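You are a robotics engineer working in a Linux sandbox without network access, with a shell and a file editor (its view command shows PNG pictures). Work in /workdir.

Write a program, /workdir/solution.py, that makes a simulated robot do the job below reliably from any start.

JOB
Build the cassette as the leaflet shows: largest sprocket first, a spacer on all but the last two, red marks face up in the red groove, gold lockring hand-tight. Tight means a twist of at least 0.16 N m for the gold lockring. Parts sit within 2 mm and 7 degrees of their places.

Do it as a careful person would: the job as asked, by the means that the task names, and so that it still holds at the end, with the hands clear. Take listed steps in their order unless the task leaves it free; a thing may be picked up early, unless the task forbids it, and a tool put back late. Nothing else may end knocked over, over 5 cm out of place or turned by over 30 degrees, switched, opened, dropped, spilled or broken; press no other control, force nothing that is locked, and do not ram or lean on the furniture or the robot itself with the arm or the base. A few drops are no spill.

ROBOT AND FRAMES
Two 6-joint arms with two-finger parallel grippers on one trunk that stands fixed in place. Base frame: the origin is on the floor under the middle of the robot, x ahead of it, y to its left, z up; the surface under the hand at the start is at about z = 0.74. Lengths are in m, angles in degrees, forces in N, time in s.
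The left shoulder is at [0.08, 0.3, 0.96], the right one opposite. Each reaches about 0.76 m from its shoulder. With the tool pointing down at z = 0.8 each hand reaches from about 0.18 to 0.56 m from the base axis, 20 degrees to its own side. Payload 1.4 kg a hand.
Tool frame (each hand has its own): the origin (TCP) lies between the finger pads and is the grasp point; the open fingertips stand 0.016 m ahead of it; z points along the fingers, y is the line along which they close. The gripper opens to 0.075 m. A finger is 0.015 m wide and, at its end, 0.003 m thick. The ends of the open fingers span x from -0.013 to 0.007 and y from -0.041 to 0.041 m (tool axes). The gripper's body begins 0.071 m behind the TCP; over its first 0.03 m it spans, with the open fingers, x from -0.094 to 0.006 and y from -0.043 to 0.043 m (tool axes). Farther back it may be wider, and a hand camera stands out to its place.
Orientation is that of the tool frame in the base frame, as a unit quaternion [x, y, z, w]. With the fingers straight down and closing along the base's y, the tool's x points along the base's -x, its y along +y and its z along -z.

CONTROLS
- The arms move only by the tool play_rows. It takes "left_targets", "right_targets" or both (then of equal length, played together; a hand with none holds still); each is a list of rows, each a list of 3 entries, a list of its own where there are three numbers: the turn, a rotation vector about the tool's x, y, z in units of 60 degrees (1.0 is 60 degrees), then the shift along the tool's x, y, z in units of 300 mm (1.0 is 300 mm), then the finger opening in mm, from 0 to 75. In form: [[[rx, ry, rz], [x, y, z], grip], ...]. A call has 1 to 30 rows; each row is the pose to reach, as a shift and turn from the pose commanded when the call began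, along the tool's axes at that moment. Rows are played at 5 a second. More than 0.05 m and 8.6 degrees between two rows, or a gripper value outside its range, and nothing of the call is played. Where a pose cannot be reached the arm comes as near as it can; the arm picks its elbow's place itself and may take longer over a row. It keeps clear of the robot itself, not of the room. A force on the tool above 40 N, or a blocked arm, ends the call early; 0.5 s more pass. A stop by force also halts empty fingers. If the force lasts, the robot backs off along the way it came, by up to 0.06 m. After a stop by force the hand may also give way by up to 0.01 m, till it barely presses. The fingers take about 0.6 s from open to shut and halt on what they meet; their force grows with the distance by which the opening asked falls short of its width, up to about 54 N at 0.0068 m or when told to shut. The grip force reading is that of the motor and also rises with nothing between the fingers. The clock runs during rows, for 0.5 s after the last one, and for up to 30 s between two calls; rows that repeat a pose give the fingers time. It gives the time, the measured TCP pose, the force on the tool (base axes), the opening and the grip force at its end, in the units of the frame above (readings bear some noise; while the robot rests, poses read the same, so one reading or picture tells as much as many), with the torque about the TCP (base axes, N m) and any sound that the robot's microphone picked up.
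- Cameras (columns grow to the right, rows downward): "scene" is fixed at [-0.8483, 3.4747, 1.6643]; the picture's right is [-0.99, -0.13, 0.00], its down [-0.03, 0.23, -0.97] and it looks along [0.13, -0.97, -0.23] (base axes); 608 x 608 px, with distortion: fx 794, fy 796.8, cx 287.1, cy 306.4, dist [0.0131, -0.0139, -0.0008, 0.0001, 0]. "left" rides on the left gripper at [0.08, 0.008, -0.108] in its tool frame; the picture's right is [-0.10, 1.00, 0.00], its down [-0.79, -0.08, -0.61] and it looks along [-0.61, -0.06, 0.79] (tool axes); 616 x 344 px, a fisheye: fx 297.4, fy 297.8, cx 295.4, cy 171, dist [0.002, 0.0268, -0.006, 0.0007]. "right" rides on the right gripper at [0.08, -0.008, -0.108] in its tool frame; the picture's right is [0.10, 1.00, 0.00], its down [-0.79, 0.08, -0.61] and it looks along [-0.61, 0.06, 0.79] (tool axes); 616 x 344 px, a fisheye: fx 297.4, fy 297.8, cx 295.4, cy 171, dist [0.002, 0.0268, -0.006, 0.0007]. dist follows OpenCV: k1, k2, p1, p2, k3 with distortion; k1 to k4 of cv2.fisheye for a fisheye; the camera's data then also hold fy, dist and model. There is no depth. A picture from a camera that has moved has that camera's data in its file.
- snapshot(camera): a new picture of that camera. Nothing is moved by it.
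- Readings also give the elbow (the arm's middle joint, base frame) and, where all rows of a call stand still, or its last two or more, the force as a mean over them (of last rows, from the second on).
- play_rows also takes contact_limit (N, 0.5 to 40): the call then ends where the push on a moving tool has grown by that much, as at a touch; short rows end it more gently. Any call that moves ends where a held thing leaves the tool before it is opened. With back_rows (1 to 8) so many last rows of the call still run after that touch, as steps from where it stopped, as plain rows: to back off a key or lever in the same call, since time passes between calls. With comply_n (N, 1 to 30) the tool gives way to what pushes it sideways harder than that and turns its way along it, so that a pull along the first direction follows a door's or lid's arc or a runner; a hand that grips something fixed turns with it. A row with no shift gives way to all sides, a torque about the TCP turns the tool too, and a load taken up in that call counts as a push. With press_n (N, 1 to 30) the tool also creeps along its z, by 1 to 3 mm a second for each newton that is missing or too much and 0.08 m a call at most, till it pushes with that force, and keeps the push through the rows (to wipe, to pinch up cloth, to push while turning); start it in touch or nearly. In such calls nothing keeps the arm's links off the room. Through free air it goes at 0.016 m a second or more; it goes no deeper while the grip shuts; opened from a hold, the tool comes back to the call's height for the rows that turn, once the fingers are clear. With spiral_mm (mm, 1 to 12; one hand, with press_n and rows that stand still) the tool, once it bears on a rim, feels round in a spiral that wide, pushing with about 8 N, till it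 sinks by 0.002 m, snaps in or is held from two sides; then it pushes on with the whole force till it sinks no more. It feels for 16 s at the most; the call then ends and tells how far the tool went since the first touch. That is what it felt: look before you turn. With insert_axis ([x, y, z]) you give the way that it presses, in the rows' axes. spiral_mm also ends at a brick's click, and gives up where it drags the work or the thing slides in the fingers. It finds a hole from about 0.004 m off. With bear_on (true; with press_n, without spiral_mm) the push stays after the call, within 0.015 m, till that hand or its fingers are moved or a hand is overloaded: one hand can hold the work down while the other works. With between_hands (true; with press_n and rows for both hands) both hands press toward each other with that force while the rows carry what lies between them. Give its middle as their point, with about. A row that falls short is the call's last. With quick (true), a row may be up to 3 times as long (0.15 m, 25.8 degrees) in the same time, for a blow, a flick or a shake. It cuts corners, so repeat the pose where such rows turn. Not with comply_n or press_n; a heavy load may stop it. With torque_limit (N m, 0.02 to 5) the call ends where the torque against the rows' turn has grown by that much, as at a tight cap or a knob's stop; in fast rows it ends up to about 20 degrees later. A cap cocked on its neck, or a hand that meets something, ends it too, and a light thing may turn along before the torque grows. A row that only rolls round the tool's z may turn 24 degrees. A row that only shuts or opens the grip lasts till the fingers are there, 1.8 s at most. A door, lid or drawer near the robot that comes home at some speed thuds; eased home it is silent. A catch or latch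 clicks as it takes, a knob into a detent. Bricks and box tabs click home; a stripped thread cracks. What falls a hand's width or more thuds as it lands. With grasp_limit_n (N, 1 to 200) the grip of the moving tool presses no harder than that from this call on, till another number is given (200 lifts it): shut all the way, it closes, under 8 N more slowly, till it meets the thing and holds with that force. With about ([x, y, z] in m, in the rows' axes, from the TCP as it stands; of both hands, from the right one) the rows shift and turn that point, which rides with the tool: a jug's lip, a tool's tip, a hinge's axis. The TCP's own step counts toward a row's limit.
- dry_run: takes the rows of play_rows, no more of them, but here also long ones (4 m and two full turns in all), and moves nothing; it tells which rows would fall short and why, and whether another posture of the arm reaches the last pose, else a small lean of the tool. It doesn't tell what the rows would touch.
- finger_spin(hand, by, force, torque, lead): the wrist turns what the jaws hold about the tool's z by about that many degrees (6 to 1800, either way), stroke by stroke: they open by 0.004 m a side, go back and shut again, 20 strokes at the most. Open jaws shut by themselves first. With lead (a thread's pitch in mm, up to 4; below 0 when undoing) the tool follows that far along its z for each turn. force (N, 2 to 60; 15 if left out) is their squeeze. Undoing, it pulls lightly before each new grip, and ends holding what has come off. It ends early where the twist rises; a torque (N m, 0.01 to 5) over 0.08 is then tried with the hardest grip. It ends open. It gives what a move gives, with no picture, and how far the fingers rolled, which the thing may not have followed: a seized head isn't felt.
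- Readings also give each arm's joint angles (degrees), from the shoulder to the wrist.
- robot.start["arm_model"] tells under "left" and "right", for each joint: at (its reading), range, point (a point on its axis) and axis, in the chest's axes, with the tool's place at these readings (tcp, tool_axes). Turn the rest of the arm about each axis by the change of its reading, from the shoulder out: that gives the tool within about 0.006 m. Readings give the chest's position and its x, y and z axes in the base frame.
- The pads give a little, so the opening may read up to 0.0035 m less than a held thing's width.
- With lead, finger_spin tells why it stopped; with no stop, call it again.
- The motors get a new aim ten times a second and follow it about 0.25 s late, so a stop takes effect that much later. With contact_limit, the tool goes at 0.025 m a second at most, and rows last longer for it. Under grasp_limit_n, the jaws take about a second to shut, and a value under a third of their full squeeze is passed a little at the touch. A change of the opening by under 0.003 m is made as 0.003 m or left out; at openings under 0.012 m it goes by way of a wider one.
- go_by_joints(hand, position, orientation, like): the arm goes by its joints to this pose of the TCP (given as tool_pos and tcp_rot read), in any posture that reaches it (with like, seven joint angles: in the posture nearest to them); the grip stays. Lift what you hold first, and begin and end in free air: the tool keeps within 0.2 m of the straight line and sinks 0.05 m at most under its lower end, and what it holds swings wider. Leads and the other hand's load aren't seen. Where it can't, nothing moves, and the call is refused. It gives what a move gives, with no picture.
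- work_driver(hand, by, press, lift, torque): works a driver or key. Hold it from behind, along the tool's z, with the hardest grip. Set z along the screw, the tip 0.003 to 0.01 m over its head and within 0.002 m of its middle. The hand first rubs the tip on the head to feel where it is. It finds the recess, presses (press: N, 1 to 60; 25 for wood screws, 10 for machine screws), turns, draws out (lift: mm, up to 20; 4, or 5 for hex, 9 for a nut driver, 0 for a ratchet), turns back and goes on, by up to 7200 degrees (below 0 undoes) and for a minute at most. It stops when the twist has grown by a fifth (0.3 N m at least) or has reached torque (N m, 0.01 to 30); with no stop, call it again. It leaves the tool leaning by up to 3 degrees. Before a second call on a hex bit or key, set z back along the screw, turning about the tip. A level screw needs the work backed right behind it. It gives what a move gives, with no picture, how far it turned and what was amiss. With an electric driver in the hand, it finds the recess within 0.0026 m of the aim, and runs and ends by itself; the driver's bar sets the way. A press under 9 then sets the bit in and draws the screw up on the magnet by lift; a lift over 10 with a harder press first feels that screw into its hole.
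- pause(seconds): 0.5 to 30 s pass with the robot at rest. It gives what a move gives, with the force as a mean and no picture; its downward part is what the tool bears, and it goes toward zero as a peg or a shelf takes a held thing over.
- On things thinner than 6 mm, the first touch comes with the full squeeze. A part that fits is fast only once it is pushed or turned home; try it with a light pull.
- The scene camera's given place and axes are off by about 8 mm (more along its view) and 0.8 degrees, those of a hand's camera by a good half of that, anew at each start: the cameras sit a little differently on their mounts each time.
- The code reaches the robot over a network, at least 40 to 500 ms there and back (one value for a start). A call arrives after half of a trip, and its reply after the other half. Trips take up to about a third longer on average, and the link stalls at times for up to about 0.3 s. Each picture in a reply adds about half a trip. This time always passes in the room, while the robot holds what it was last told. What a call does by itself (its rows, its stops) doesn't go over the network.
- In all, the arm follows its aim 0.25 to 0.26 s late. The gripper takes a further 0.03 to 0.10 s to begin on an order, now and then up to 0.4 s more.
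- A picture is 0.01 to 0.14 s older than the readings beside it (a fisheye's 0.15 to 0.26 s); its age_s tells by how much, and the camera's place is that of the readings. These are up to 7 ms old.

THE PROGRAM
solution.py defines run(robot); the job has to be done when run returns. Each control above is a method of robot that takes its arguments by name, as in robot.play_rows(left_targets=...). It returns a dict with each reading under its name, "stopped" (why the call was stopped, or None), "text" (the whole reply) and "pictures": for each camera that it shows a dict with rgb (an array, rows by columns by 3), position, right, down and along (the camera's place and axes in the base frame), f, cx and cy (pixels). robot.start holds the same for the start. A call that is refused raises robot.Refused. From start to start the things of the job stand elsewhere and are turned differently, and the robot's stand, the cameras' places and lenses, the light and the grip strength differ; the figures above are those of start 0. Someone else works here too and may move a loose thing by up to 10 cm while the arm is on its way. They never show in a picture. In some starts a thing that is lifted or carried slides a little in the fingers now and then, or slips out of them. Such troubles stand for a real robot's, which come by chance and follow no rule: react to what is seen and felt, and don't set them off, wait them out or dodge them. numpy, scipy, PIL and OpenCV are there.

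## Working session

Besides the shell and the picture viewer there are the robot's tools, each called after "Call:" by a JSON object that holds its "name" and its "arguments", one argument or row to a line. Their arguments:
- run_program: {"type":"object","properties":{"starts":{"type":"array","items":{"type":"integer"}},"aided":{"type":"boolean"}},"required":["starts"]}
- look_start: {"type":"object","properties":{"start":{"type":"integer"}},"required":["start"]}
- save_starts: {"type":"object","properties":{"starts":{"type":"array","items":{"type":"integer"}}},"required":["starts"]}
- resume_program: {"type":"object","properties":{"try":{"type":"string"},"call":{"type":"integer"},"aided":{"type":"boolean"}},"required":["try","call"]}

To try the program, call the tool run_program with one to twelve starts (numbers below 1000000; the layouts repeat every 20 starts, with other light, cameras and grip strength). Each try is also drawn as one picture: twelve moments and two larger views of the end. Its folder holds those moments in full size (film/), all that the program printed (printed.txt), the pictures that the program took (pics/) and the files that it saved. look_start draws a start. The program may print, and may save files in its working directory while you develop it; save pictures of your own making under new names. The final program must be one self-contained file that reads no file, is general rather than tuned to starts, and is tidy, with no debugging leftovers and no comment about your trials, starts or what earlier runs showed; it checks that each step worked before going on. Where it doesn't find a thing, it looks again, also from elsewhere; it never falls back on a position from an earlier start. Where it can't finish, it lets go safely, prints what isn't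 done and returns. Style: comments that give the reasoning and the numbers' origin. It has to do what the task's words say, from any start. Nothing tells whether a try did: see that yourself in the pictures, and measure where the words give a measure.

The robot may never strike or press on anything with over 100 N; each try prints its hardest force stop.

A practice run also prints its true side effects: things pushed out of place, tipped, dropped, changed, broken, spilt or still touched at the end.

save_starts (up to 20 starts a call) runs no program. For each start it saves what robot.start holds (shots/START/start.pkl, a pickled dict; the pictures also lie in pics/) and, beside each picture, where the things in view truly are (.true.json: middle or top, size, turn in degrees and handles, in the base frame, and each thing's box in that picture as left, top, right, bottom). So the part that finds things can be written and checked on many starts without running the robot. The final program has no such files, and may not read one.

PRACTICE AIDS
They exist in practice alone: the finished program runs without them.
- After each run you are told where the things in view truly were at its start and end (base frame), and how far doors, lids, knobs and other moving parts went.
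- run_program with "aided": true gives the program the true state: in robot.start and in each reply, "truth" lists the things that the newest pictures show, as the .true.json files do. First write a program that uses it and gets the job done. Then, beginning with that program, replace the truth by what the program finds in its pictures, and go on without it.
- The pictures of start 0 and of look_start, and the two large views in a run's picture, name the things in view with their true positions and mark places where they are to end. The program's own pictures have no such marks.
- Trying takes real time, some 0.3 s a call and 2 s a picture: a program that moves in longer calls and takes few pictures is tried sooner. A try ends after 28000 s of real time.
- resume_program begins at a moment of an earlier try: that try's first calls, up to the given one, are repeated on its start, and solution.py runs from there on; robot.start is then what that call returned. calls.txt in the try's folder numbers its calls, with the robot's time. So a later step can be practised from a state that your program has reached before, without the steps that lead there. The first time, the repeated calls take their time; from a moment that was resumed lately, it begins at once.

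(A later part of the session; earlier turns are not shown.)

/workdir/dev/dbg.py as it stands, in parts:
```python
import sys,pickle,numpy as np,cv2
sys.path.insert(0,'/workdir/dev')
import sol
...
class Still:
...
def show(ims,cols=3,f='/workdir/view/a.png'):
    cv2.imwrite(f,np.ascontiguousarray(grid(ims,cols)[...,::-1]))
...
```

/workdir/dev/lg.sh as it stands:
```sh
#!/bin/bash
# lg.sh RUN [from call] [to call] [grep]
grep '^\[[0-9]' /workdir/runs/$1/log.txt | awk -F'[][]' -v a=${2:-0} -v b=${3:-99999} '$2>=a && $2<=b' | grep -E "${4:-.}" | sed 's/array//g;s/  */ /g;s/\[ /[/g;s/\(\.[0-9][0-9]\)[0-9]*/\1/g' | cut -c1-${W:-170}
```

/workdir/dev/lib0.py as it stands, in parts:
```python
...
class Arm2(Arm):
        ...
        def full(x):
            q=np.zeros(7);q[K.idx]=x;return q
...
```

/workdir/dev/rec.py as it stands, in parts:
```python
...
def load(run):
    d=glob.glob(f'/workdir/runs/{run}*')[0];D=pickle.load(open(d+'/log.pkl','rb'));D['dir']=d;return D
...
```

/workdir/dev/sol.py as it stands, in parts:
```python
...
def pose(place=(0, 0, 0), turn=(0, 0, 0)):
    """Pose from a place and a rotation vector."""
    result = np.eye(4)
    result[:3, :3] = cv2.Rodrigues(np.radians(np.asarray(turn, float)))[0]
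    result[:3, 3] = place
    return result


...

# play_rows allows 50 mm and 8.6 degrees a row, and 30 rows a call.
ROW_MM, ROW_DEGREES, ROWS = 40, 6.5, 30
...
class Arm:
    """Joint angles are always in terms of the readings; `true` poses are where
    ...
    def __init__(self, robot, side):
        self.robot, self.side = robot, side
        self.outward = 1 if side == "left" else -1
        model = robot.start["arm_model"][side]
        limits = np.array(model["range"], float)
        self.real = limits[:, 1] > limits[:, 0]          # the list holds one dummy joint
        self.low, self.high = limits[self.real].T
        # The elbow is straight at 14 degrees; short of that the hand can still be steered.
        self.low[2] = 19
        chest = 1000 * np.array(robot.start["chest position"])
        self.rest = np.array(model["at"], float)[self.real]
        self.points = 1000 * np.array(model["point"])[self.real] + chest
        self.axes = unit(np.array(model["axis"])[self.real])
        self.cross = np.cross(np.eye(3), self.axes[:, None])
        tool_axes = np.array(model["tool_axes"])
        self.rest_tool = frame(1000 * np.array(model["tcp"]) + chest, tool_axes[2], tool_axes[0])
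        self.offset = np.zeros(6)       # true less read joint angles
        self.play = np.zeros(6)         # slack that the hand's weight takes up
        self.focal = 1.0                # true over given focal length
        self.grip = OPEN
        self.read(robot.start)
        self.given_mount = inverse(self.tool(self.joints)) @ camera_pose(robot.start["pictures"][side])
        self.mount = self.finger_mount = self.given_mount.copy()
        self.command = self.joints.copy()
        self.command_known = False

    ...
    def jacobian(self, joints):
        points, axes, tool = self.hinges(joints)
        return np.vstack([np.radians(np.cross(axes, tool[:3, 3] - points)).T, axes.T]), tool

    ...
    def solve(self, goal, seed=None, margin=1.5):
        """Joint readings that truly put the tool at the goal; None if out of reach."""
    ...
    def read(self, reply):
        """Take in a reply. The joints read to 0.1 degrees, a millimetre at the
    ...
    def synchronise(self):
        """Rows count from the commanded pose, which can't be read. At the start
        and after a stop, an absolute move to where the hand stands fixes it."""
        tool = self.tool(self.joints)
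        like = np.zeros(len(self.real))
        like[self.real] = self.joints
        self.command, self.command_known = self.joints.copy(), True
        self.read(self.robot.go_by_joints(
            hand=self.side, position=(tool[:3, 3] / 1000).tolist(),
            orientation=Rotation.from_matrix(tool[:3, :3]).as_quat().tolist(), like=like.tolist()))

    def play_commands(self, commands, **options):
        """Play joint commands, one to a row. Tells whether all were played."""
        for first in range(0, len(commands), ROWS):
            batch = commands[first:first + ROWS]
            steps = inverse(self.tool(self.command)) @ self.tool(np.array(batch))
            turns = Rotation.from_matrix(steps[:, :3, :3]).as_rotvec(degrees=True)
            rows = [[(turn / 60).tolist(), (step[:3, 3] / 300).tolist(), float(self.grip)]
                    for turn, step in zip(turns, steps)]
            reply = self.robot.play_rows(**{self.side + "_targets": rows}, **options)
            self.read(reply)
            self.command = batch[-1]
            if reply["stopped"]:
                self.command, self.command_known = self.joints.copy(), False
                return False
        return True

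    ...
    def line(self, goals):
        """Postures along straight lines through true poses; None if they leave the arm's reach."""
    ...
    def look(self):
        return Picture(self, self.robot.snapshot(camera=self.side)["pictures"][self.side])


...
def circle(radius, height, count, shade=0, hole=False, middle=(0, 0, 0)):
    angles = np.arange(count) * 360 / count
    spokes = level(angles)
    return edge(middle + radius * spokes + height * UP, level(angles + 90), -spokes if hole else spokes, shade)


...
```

View /workdir/view/a.png

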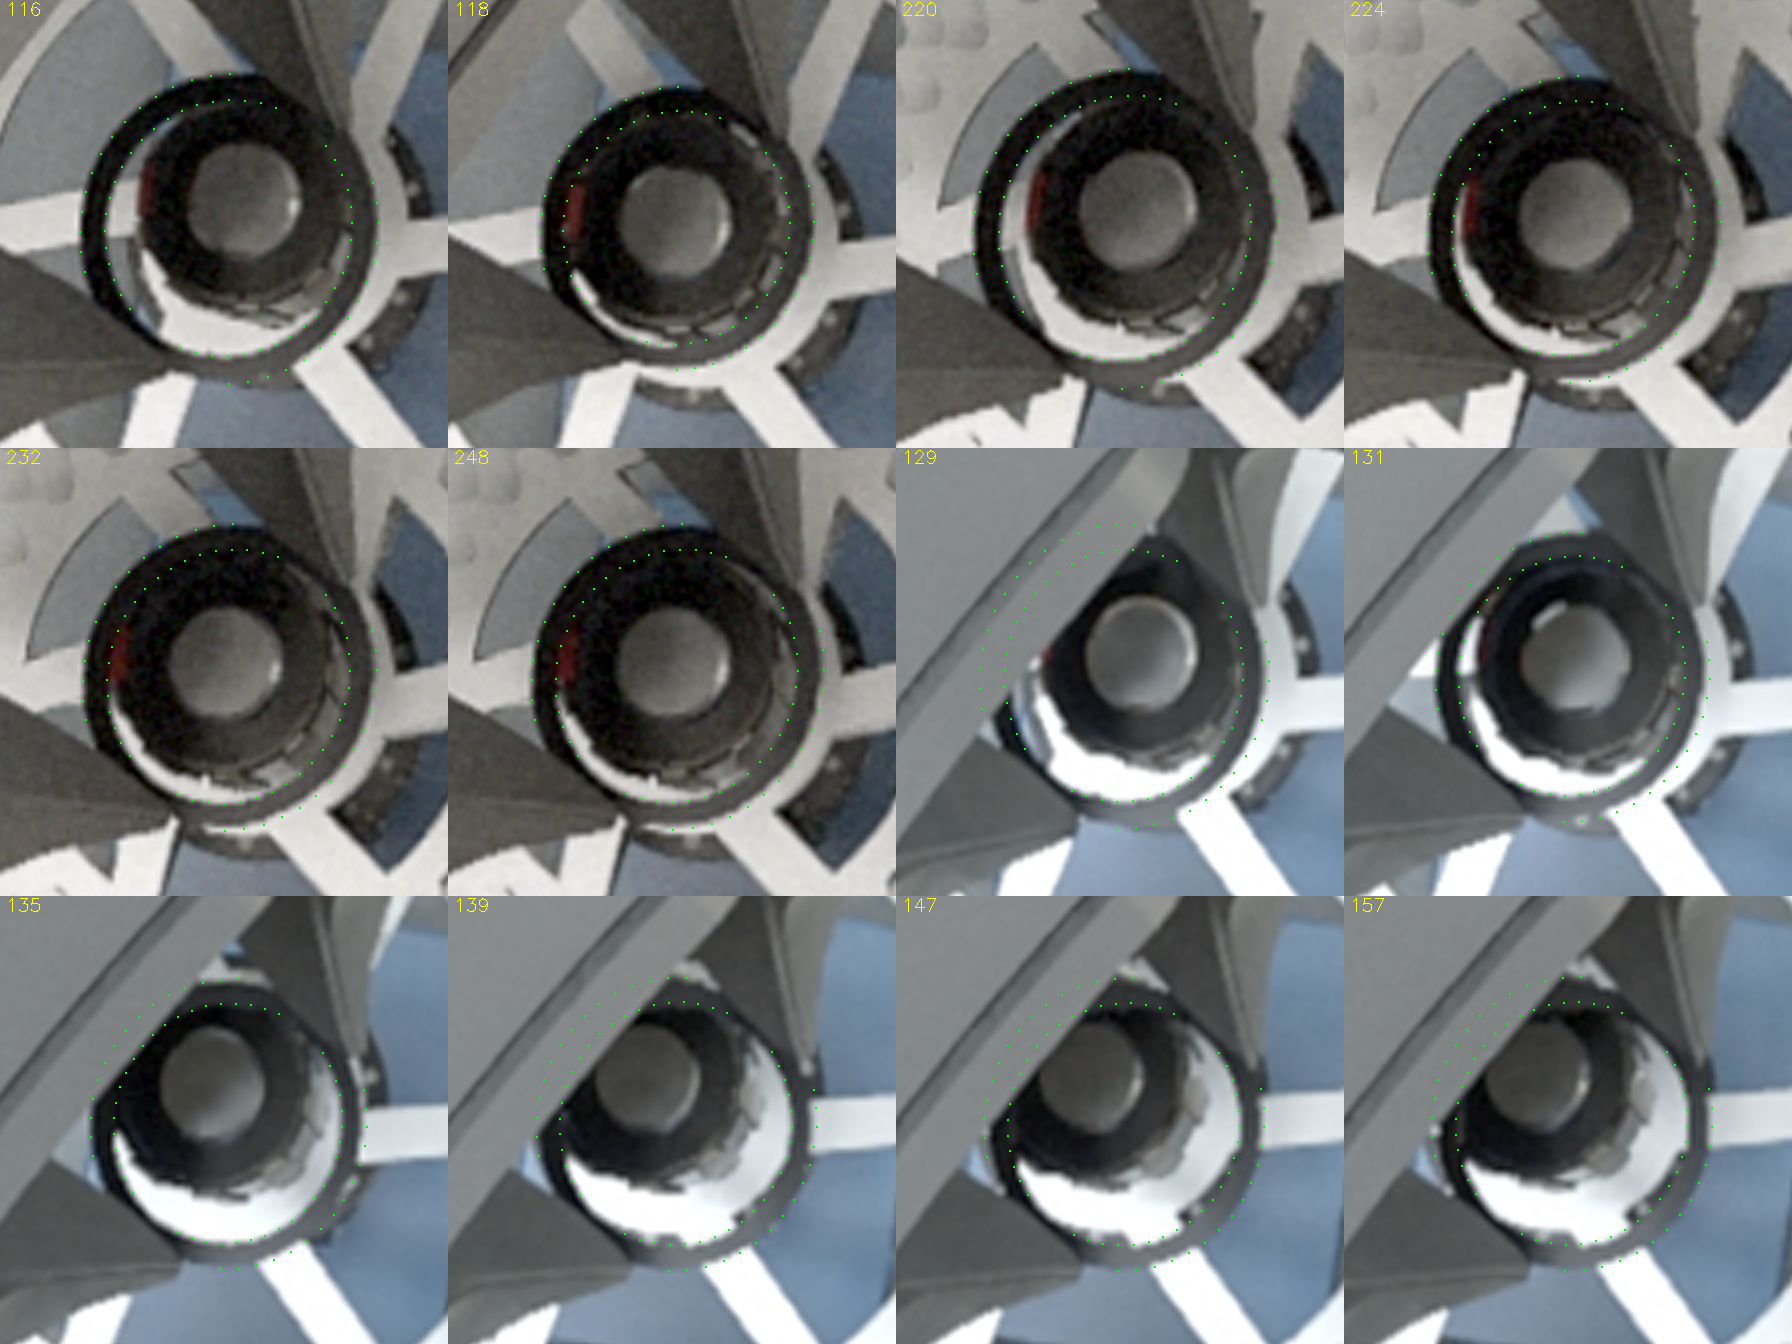

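```bash
cd /workdir; cat > dev/stiff.py <<'E'
import sys;sys.path.insert(0,'/workdir/dev')
from dbg import *;import rec
X=[];Y=[]
for run in('022_start30','022_start33','022_start40','022_start28','020_start40','019_start40'):
    D=rec.load(run);r=Still(D['log'][0][2]);A={h:Arm(r,h) for h in('left','right')};cmd={}
    for name,kw,rep in D['log'][1:]:
        if name=='snapshot':continue
        for h,a in A.items():
            if name=='go_by_joints' and kw['hand']==h:cmd[h]=pose(np.array(kw['position'])*1000,Rotation.from_quat(kw['orientation']).as_rotvec(degrees=True))
            elif name=='play_rows' and h+'_targets' in kw:
                t,s,g=kw[h+'_targets'][-1];cmd[h]=cmd[h]@pose(np.array(s)*300,np.array(t)*60)
                a.read(rep)
                if rep['stopped']:continue
                q=a.solve(cmd[h],a.joints,margin=-2)
                if q is None:continue
                Jm,T=a.jacobian(a.joints);tau=(Jm[:3].T@a.force)/np.radians(1)/1000+Jm[3:].T@a.torque
                X.append(tau);Y.append(q-a.joints)
X=np.array(X);Y=np.array(Y);print(len(X))
for i in range(6):
    x,y=X[:,i],Y[:,i];big=abs(y)>np.percentile(abs(y),80)
    k=-(x[big]@y[big])/(y[big]@y[big]);print(i,'K Nm/deg',round(k,3),'corr',np.corrcoef(x,y)[0,1].round(2),'lag pct',np.percentile(y,[1,10,50,90,99]),'resid',np.std(x+k*y).round(3))
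im=np.full((600,1200,3),255,np.uint8)
for i in range(6):
    sx,sy=abs(Y[:,i]).max(),abs(X[:,i]).max();ox,oy=200+400*(i%3),150+300*(i//3)
    cv2.line(im,(ox-190,oy),(ox+190,oy),(200,200,200));cv2.line(im,(ox,oy-140),(ox,oy+140),(200,200,200))
    for y,x in zip(Y[:,i],X[:,i]):cv2.circle(im,(int(ox+190*y/sx),int(oy+140*x/sy)),1,(0,0,200),-1)
    cv2.putText(im,f'j{i} {sx:.1f}deg {sy:.2f}Nm',(ox-190,oy-125),0,.5,(0,0,0),1)
show([im],1)
E
timeout 300 python dev/stiff.py; W=260 dev/lg.sh 022_start40 59 100; dev/lg.sh 022_start28 59 900 'stroke|missed|height|held|lockring \[' | head -70
```

```text
846
0 K Nm/deg 1.073 corr -0.6 lag pct [-0.33 -0.16  0.01  0.25  1.12] resid 0.3
1 K Nm/deg 0.575 corr -0.32 lag pct [-1.48 -0.47  0.23  0.88  1.41] resid 0.632
2 K Nm/deg 1.121 corr -0.72 lag pct [-1.19 -0.61 -0.03  0.65  2.18] resid 0.565
3 K Nm/deg 0.229 corr -0.5 lag pct [-1.37 -0.62  0.06  1.04  4.95] resid 0.384
4 K Nm/deg 0.169 corr -0.45 lag pct [-2.21 -0.44 -0.05  0.33  0.62] resid 0.121
5 K Nm/deg 0.134 corr -0.64 lag pct [-1.33 -0.38 -0.01  0.39  1.32] resid 0.066
[60] peg [0.4 -1.11 0.69 -0.04 0.03 0. ] 0.96
[63] at pick [-0.82 -0.13 -0.66 0.23 -0.02 0.15]
[64] holds 38.9 54.1
[67] peg [1.78 2.32 1.1 -0.07 0.08 0. ] 1.0
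[72] at pick [0.03 -0.93 -0.27 -0.13 0.1 -0.2 ]
[73] holds 38.9 53.9
[74] shift [(([0.05, -0.2 , -1.34]), ([-0.05, -12.66, 0.16]), ([-6.9, 3.2, 9.8]), 38.9), (([0.17, 0.08, -0.69]), ([-0.17, -13.31, 0.16]), ([-6.4, -2.6, 7.5]), 38.9)]
[76] shift [(([-0.5 , -1.54, -0.9 ]), ([-13.5 , -13.1 , 2.58]), ([1.5, 1.6, 3.9]), 38.9), (([-1.32, 2.17, -0.51]), ([-12.68, -13.49, 2.46]), ([-0.1, -0.6, 5.9]), 38.9)]
[78] shift [(([-1.93, -1.86, -0.09]), ([-26.07, -13.91, 5.19]), ([9.5, -3.3, 0.8]), 38.9), (([-3.09, 2.67, 0.25]), ([-24.91, -14.25, 5.09]), ([5.7, 1.5, 0. ]), 38.9)]
[80] shift [(([-12.11, -2.07, 0.49]), ([-29.89, -14.49, 6.08]), ([10.8, -2.9, -1.1]), 38.9), (([-18.8 , -0.14, 2.63]), ([-23.2 , -16.63, 5.2 ]), ([2.2, -1.6, 1.9]), 38.9)]
[82] shift [(([-26.28, -1.14, 0.83]), ([-29.72, -14.83, 5.89]), ([13.3, -3.9, -4.7]), 38.9), (([-35.84, 1.42, 2.61]), ([-20.16, -16.61, 4.42]), ([1.3, -1.2, 2.8]), 38.9)]
[84] shift [(([-35.42, -0.27, 1.03]), ([-34.58, -15.03, 6.42]), ([12.7, -2.7, -1.6]), 38.9), (([-50.79, 4.41, 2.59]), ([-19.21, -16.59, 4.34]), ([0.6, 0.1, 3.2]), 38.9)]
[86] shift [(([-46.89, -1.9 , 1.57]), ([-37.11, -15.57, 6.7 ]), ([15. , -4.4, -5.1]), 39.30), (([-62.46, 5.76, 2.3 ]), ([-21.54, -16.3 , 4.63]), ([2.3, 0.3, 0.1]), 38.9)]
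[88] shift [(([-63.28, -2.1 , 2.3 ]), ([-34.72, -16.3 , 6.42]), ([11.4, -2.6, -1.2]), 39.30), (([-74.5 , 7.19, 3.35]), ([-23.5 , -17.35, 5.18]), ([1.7, 0.5, 1.4]), 38.9)]
[90] shift [(([-79.72, -1.52, 2.57]), ([-32.28, -16.57, 5.94]), ([10.4, -1.5, -7.9]), 39.30), (([-88.01, 7.9 , 3.74]), ([-22.87, -17.74, 4.89]), ([1.7, 0.6, 2.7]), 38.9)]
[92] shift [(([-88.72, -0.69, 2.63]), ([-33.04, -16.63, 6.01]), ([8.9, -1.9, -5.5]), 39.30), (([-94.78, 7.72, 3.24]), ([-20.88, -17.24, 4.57]), ([1.7, -0.3, 2.1]), 38.9)]
[94] shift [(([-92.03, -1.1 , 2.42]), ([-34.08, -16.42, 6.05]), ([10.9, -2.7, -6.5]), 39.30), (([-95.41, 7.68, 3.06]), ([-20.96, -17.06, 4.61]), ([1.1, 0.1, 2.6]), 38.9)]
[60] lockring [1.58 4.22 1.72 0.2 -0.02 -0. ] 0.86
[74] held [-0.32 5.86 -15.54 2.12 -0.7 0.1 ] 0.8 kin [0.88 -5.48 0.63 -1.19 0.07 0.01]
[75] height -2.5 [0.5 -1.2 4.2]
[76] held [0.02 0.43 -8.12 0.04 -0.67 -0.01] 0.63 kin [1.13 -5.59 -0.39 0.1 0.7 0. ]
[78] held [0.49 0.83 -7.26 -0.5 -0.44 -0.11] 0.57 kin [-0.46 -4.39 -0.88 1.02 -0.2 -0.01]
[80] height -2.7 [-1. 0.1 2.9]
[81] held [-0.18 0.4 -8.32 -0.1 -0.74 0.12] 0.61 kin [1.43 -6.08 -0.04 -0.03 0.7 0.01]
[83] held [-1.01 -0.5 -8.11 -0.09 -0.03 0.36] 0.48 kin [2.45 -5.74 -0.23 0.37 -0.08 0. ]
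[85] height -2.0 [4.2 1.1 3.7]
[86] held [-0.19 0.18 -8.75 -0.5 -0.76 -0.01] 0.7 kin [1.49 -5.96 -0.32 0.51 0.97 0.01]
[88] held [-0.04 0.35 -8.47 -0.31 0.05 0.54] 0.7 kin [1.76 -6.43 0.02 -0.3 0.9 0.01]
[92] stroke True 113 113 35.0 [0.06 -0.06 0. ] [3.31 3.34 -6.16 0.24 -0.33 -0.37]
[98] missed 38.0 1.2
[102] missed 38.0 2.4
[106] missed 38.0 3.59
[111] missed 0.0 2.09
[121] stroke True 113 227 35.2 [-0.03 0.08 0.06] [0.46 4.71 -5.29 0.41 0.2 -0.16]
[131] stroke True 113 340 35.2 [0.07 -0.03 0.06] [-0.02 3.83 -5.04 0.21 -0.03 -0.14]
[141] stroke True 113 453 35.0 [0.04 0.02 0.03] [0.05 5.28 -6.25 0.24 0.28 0.19]
[151] stroke True 113 567 35.2 [0.14 -0.07 0.06] [0.36 3.73 -5.19 0.36 0.1 -0.17]
[159] stroke True 113 680 35.0 [0.11 -0.07 0.03] [0.41 4.8 -6.47 0.17 -0.02 -0.03]
[171] stroke True 113 793 35.2 [-0.02 0.08 0.02] [0.36 3.54 -6.08 0.31 0.09 -0.11]
[183] stroke True 113 906 35.0 [0.19 0. -0.01] [0.79 5.03 -7.63 0.24 0.29 0.58]
[191] stroke True 114 1020 35.2 [0.1 -0.01 0.05] [1.24 3.52 -5.95 0.32 0.13 0.05]
[199] stroke True 113 1133 35.2 [0.08 0.01 0.04] [0.29 4.48 -6.18 0.56 0.11 0.28]
[207] stroke True 113 1247 35.2 [0. 0.02 0.04] [-0.15 3.67 -5.81 0.54 0.36 -0.18]
[214] missed 37.5 3.3
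[219] missed 37.5 4.5
[224] missed 0.0 3.0
[230] stroke True 113 1359 35.2 [-0.18 0.15 0.03] [0.25 3.24 -5.95 0.35 0.07 -0.42]
[238] STOPPED stopped in row 9 (right hand): the held thing left the tool; the commanded pose is now the measured one time: 606.7
[238] stroke False 114 1473 0.0 [-0.05 -0.01 -0.05] [0. 0. 0. 0. 0. 0.]
[247] stroke True 113 1586 35.2 [0.02 0.09 0.05] [2.45 3.19 -6.42 0.45 -0.1 -0.15]
[255] missed 0.0 1.5
[261] stroke True 113 1699 35.2 [-0.13 0.08 0.07] [-0.04 3.38 -6.02 0.59 0.21 -0.29]
[273] stroke True 113 1812 35.0 [0.28 -0.07 0.02] [1.81 4.19 -7.42 0.23 -0.07 0.12]
[281] STOPPED stopped in row 7 (right hand): the held thing left the tool; the commanded pose is now the measured one time: 733.3
[281] stroke False 113 1925 0.0 [-0.02 -0.02 0.02] [0. 0. 0. 0. 0. 0.]
[289] STOPPED stopped in row 9 (right hand): the held thing left the tool; the commanded pose is now the measured one time: 752.9
[289] stroke False 21 1947 0.0 [0.07 -0.08 0.07] [0. 0. 0. 0. 0. 0.]
[296] STOPPED stopped in row 8 (right hand): the held thing left the tool; the commanded pose is now the measured one time: 767.2
[296] stroke False 19 1966 0.0 [-0.01 -0.06 -0.01] [0. 0. 0. 0. 0. 0.]
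[307] STOPPED stopped in row 10 (right hand): the held thing left the tool; the commanded pose is now the measured one time: 791.8
[307] stroke False 25 1991 0.0 [0.02 -0.05 0.02] [0. 0. 0. 0. 0. 0.]
[316] STOPPED stopped in row 10 (right hand): the held thing left the tool; the commanded pose is now the measured one time: 810.6
[316] stroke False 21 2012 0.0 [-0.06 0.02 -0.02] [0. 0. 0. 0. 0. 0.]
[323] STOPPED stopped in row 9 (right hand): the held thing left the tool; the commanded pose is now the measured one time: 825.1
[323] stroke False 22 2034 0.0 [0.01 -0.02 0.01] [0. 0. 0. 0. 0. 0.]
[330] STOPPED stopped in row 9 (right hand): the held thing left the tool; the commanded pose is now the measured one time: 839.7
[330] stroke False 21 2055 0.0 [0.04 -0.03 0.03] [0. 0. 0. 0. 0. 0.]
[337] STOPPED stopped in row 8 (right hand): the held thing left the tool; the commanded pose is now the measured one time: 853.9
[337] stroke False 19 2074 0.0 [0. -0.01 0.01] [0. 0. 0. 0. 0. 0.]
[347] STOPPED stopped in row 11 (right hand): the held thing left the tool; the commanded pose is now the measured one time: 875.5
[347] stroke False 24 2098 0.0 [-0.03 -0.01 -0.02] [0. 0. 0. 0. 0. 0.]
[355] STOPPED stopped in row 7 (right hand): the held thing left the tool; the commanded pose is now the measured one time: 892.3
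[355] stroke False 16 2115 0.0 [-0.02 -0.02 0.02] [0. 0. 0. 0. 0. 0.]
[362] STOPPED stopped in row 8 (right hand): the held thing left the tool; the commanded pose is now the measured one time: 906.0
[362] stroke False 18 2133 0.0 [0.01 -0.01 0.07] [0. 0. 0. 0. 0. 0.]
[373] STOPPED stopped in row 9 (right hand): the held thing left the tool; the commanded pose is now the measured one time: 930.3
[373] stroke False 23 2156 0.0 [0.03 0.04 0.1 ] [0. 0. 0. 0. 0. 0.]
[384] STOPPED stopped in row 10 (right hand): the held thing left the tool; the commanded pose is now the measured one time: 953.9
[384] stroke False 24 2180 0.0 [-0.01 -0.05 0.03] [0. 0. 0. 0. 0. 0.]
[391] STOPPED stopped in row 8 (right hand): the held thing left the tool; the commanded pose is now the measured one time: 967.8
[391] stroke False 20 2200 0.0 [0. -0.03 0.01] [0. 0. 0. 0. 0. 0.]
[399] STOPPED stopped in row 10 (right hand): the held thing left the tool; the commanded pose is now the measured one time: 985.6
[399] stroke False 26 2226 0.0 [0.03 0. 0.01] [0. 0. 0. 0. 0. 0.]
[407] stroke False 10 2236 35.0 [0.06 -0.02 -0.16] [0. 0. 0. 0. 0. 0.]
```

View /workdir/view/a.png

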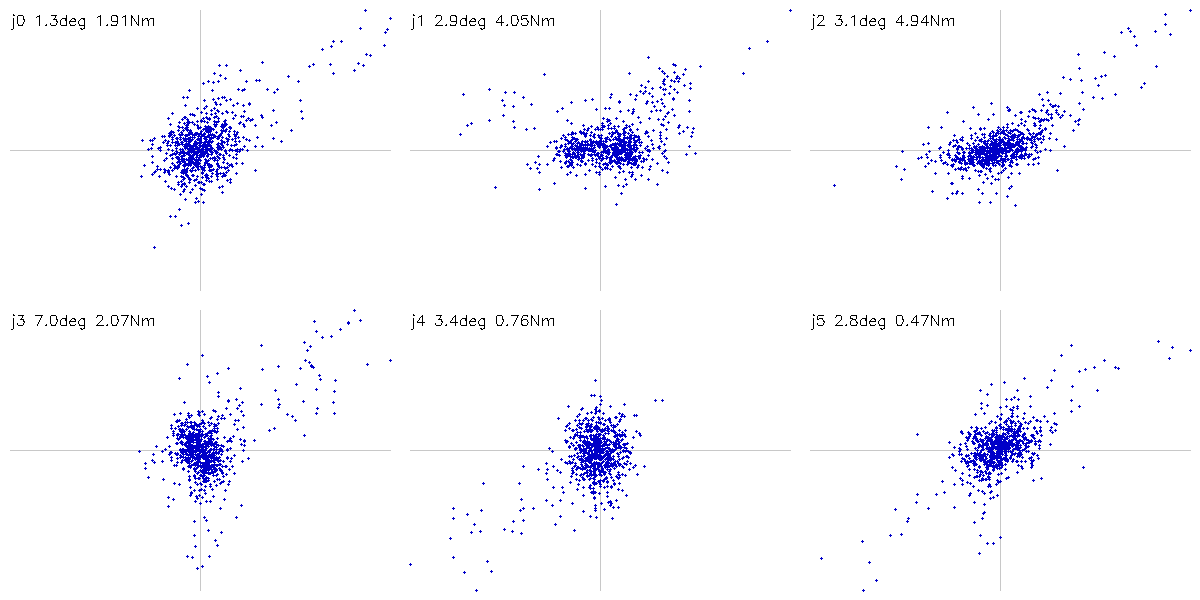

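```bash
cd /workdir; wc -l src/*.py dev/*.py; ls runs | tail -30
```

```text
    70 src/a_base.py
    23 src/a_const.py
     7 src/a_dev.py
   204 src/b_arm.py
   106 src/c_pic.py
   123 src/d_fit.py
    61 src/e_shapes.py
   143 src/f_room.py
   246 src/g_survey.py
   509 src/h_job.py
    69 dev/cal1.py
    42 dev/dbg.py
    52 dev/design.py
    30 dev/fake.py
    30 dev/fake2.py
     6 dev/fake3.py
    53 dev/fing.py
    59 dev/fit0.py
    12 dev/fits.py
     8 dev/hook.py
    34 dev/kin.py
    12 dev/lay.py
   112 dev/lib0.py
    25 dev/map0.py
    48 dev/map1.py
    43 dev/map2.py
    16 dev/montage.py
    62 dev/rec.py
    17 dev/replay.py
     9 dev/see.py
  1492 dev/sol.py
    28 dev/stiff.py
    52 dev/t_common.py
    35 dev/vis.py
  3838 total
009_start26
009_start27
010_start22
010_start23
010_start26
011_start22
011_start23
012_start23
013_start23
014_start23
015_start20
015_start21
015_start22
015_start23
016_start20
017_start20
018_start20
019_start28
019_start29
019_start30
019_start40
020_start28
020_start30
020_start33
020_start40
021_start28
022_start28
022_start30
022_start33
022_start40
```

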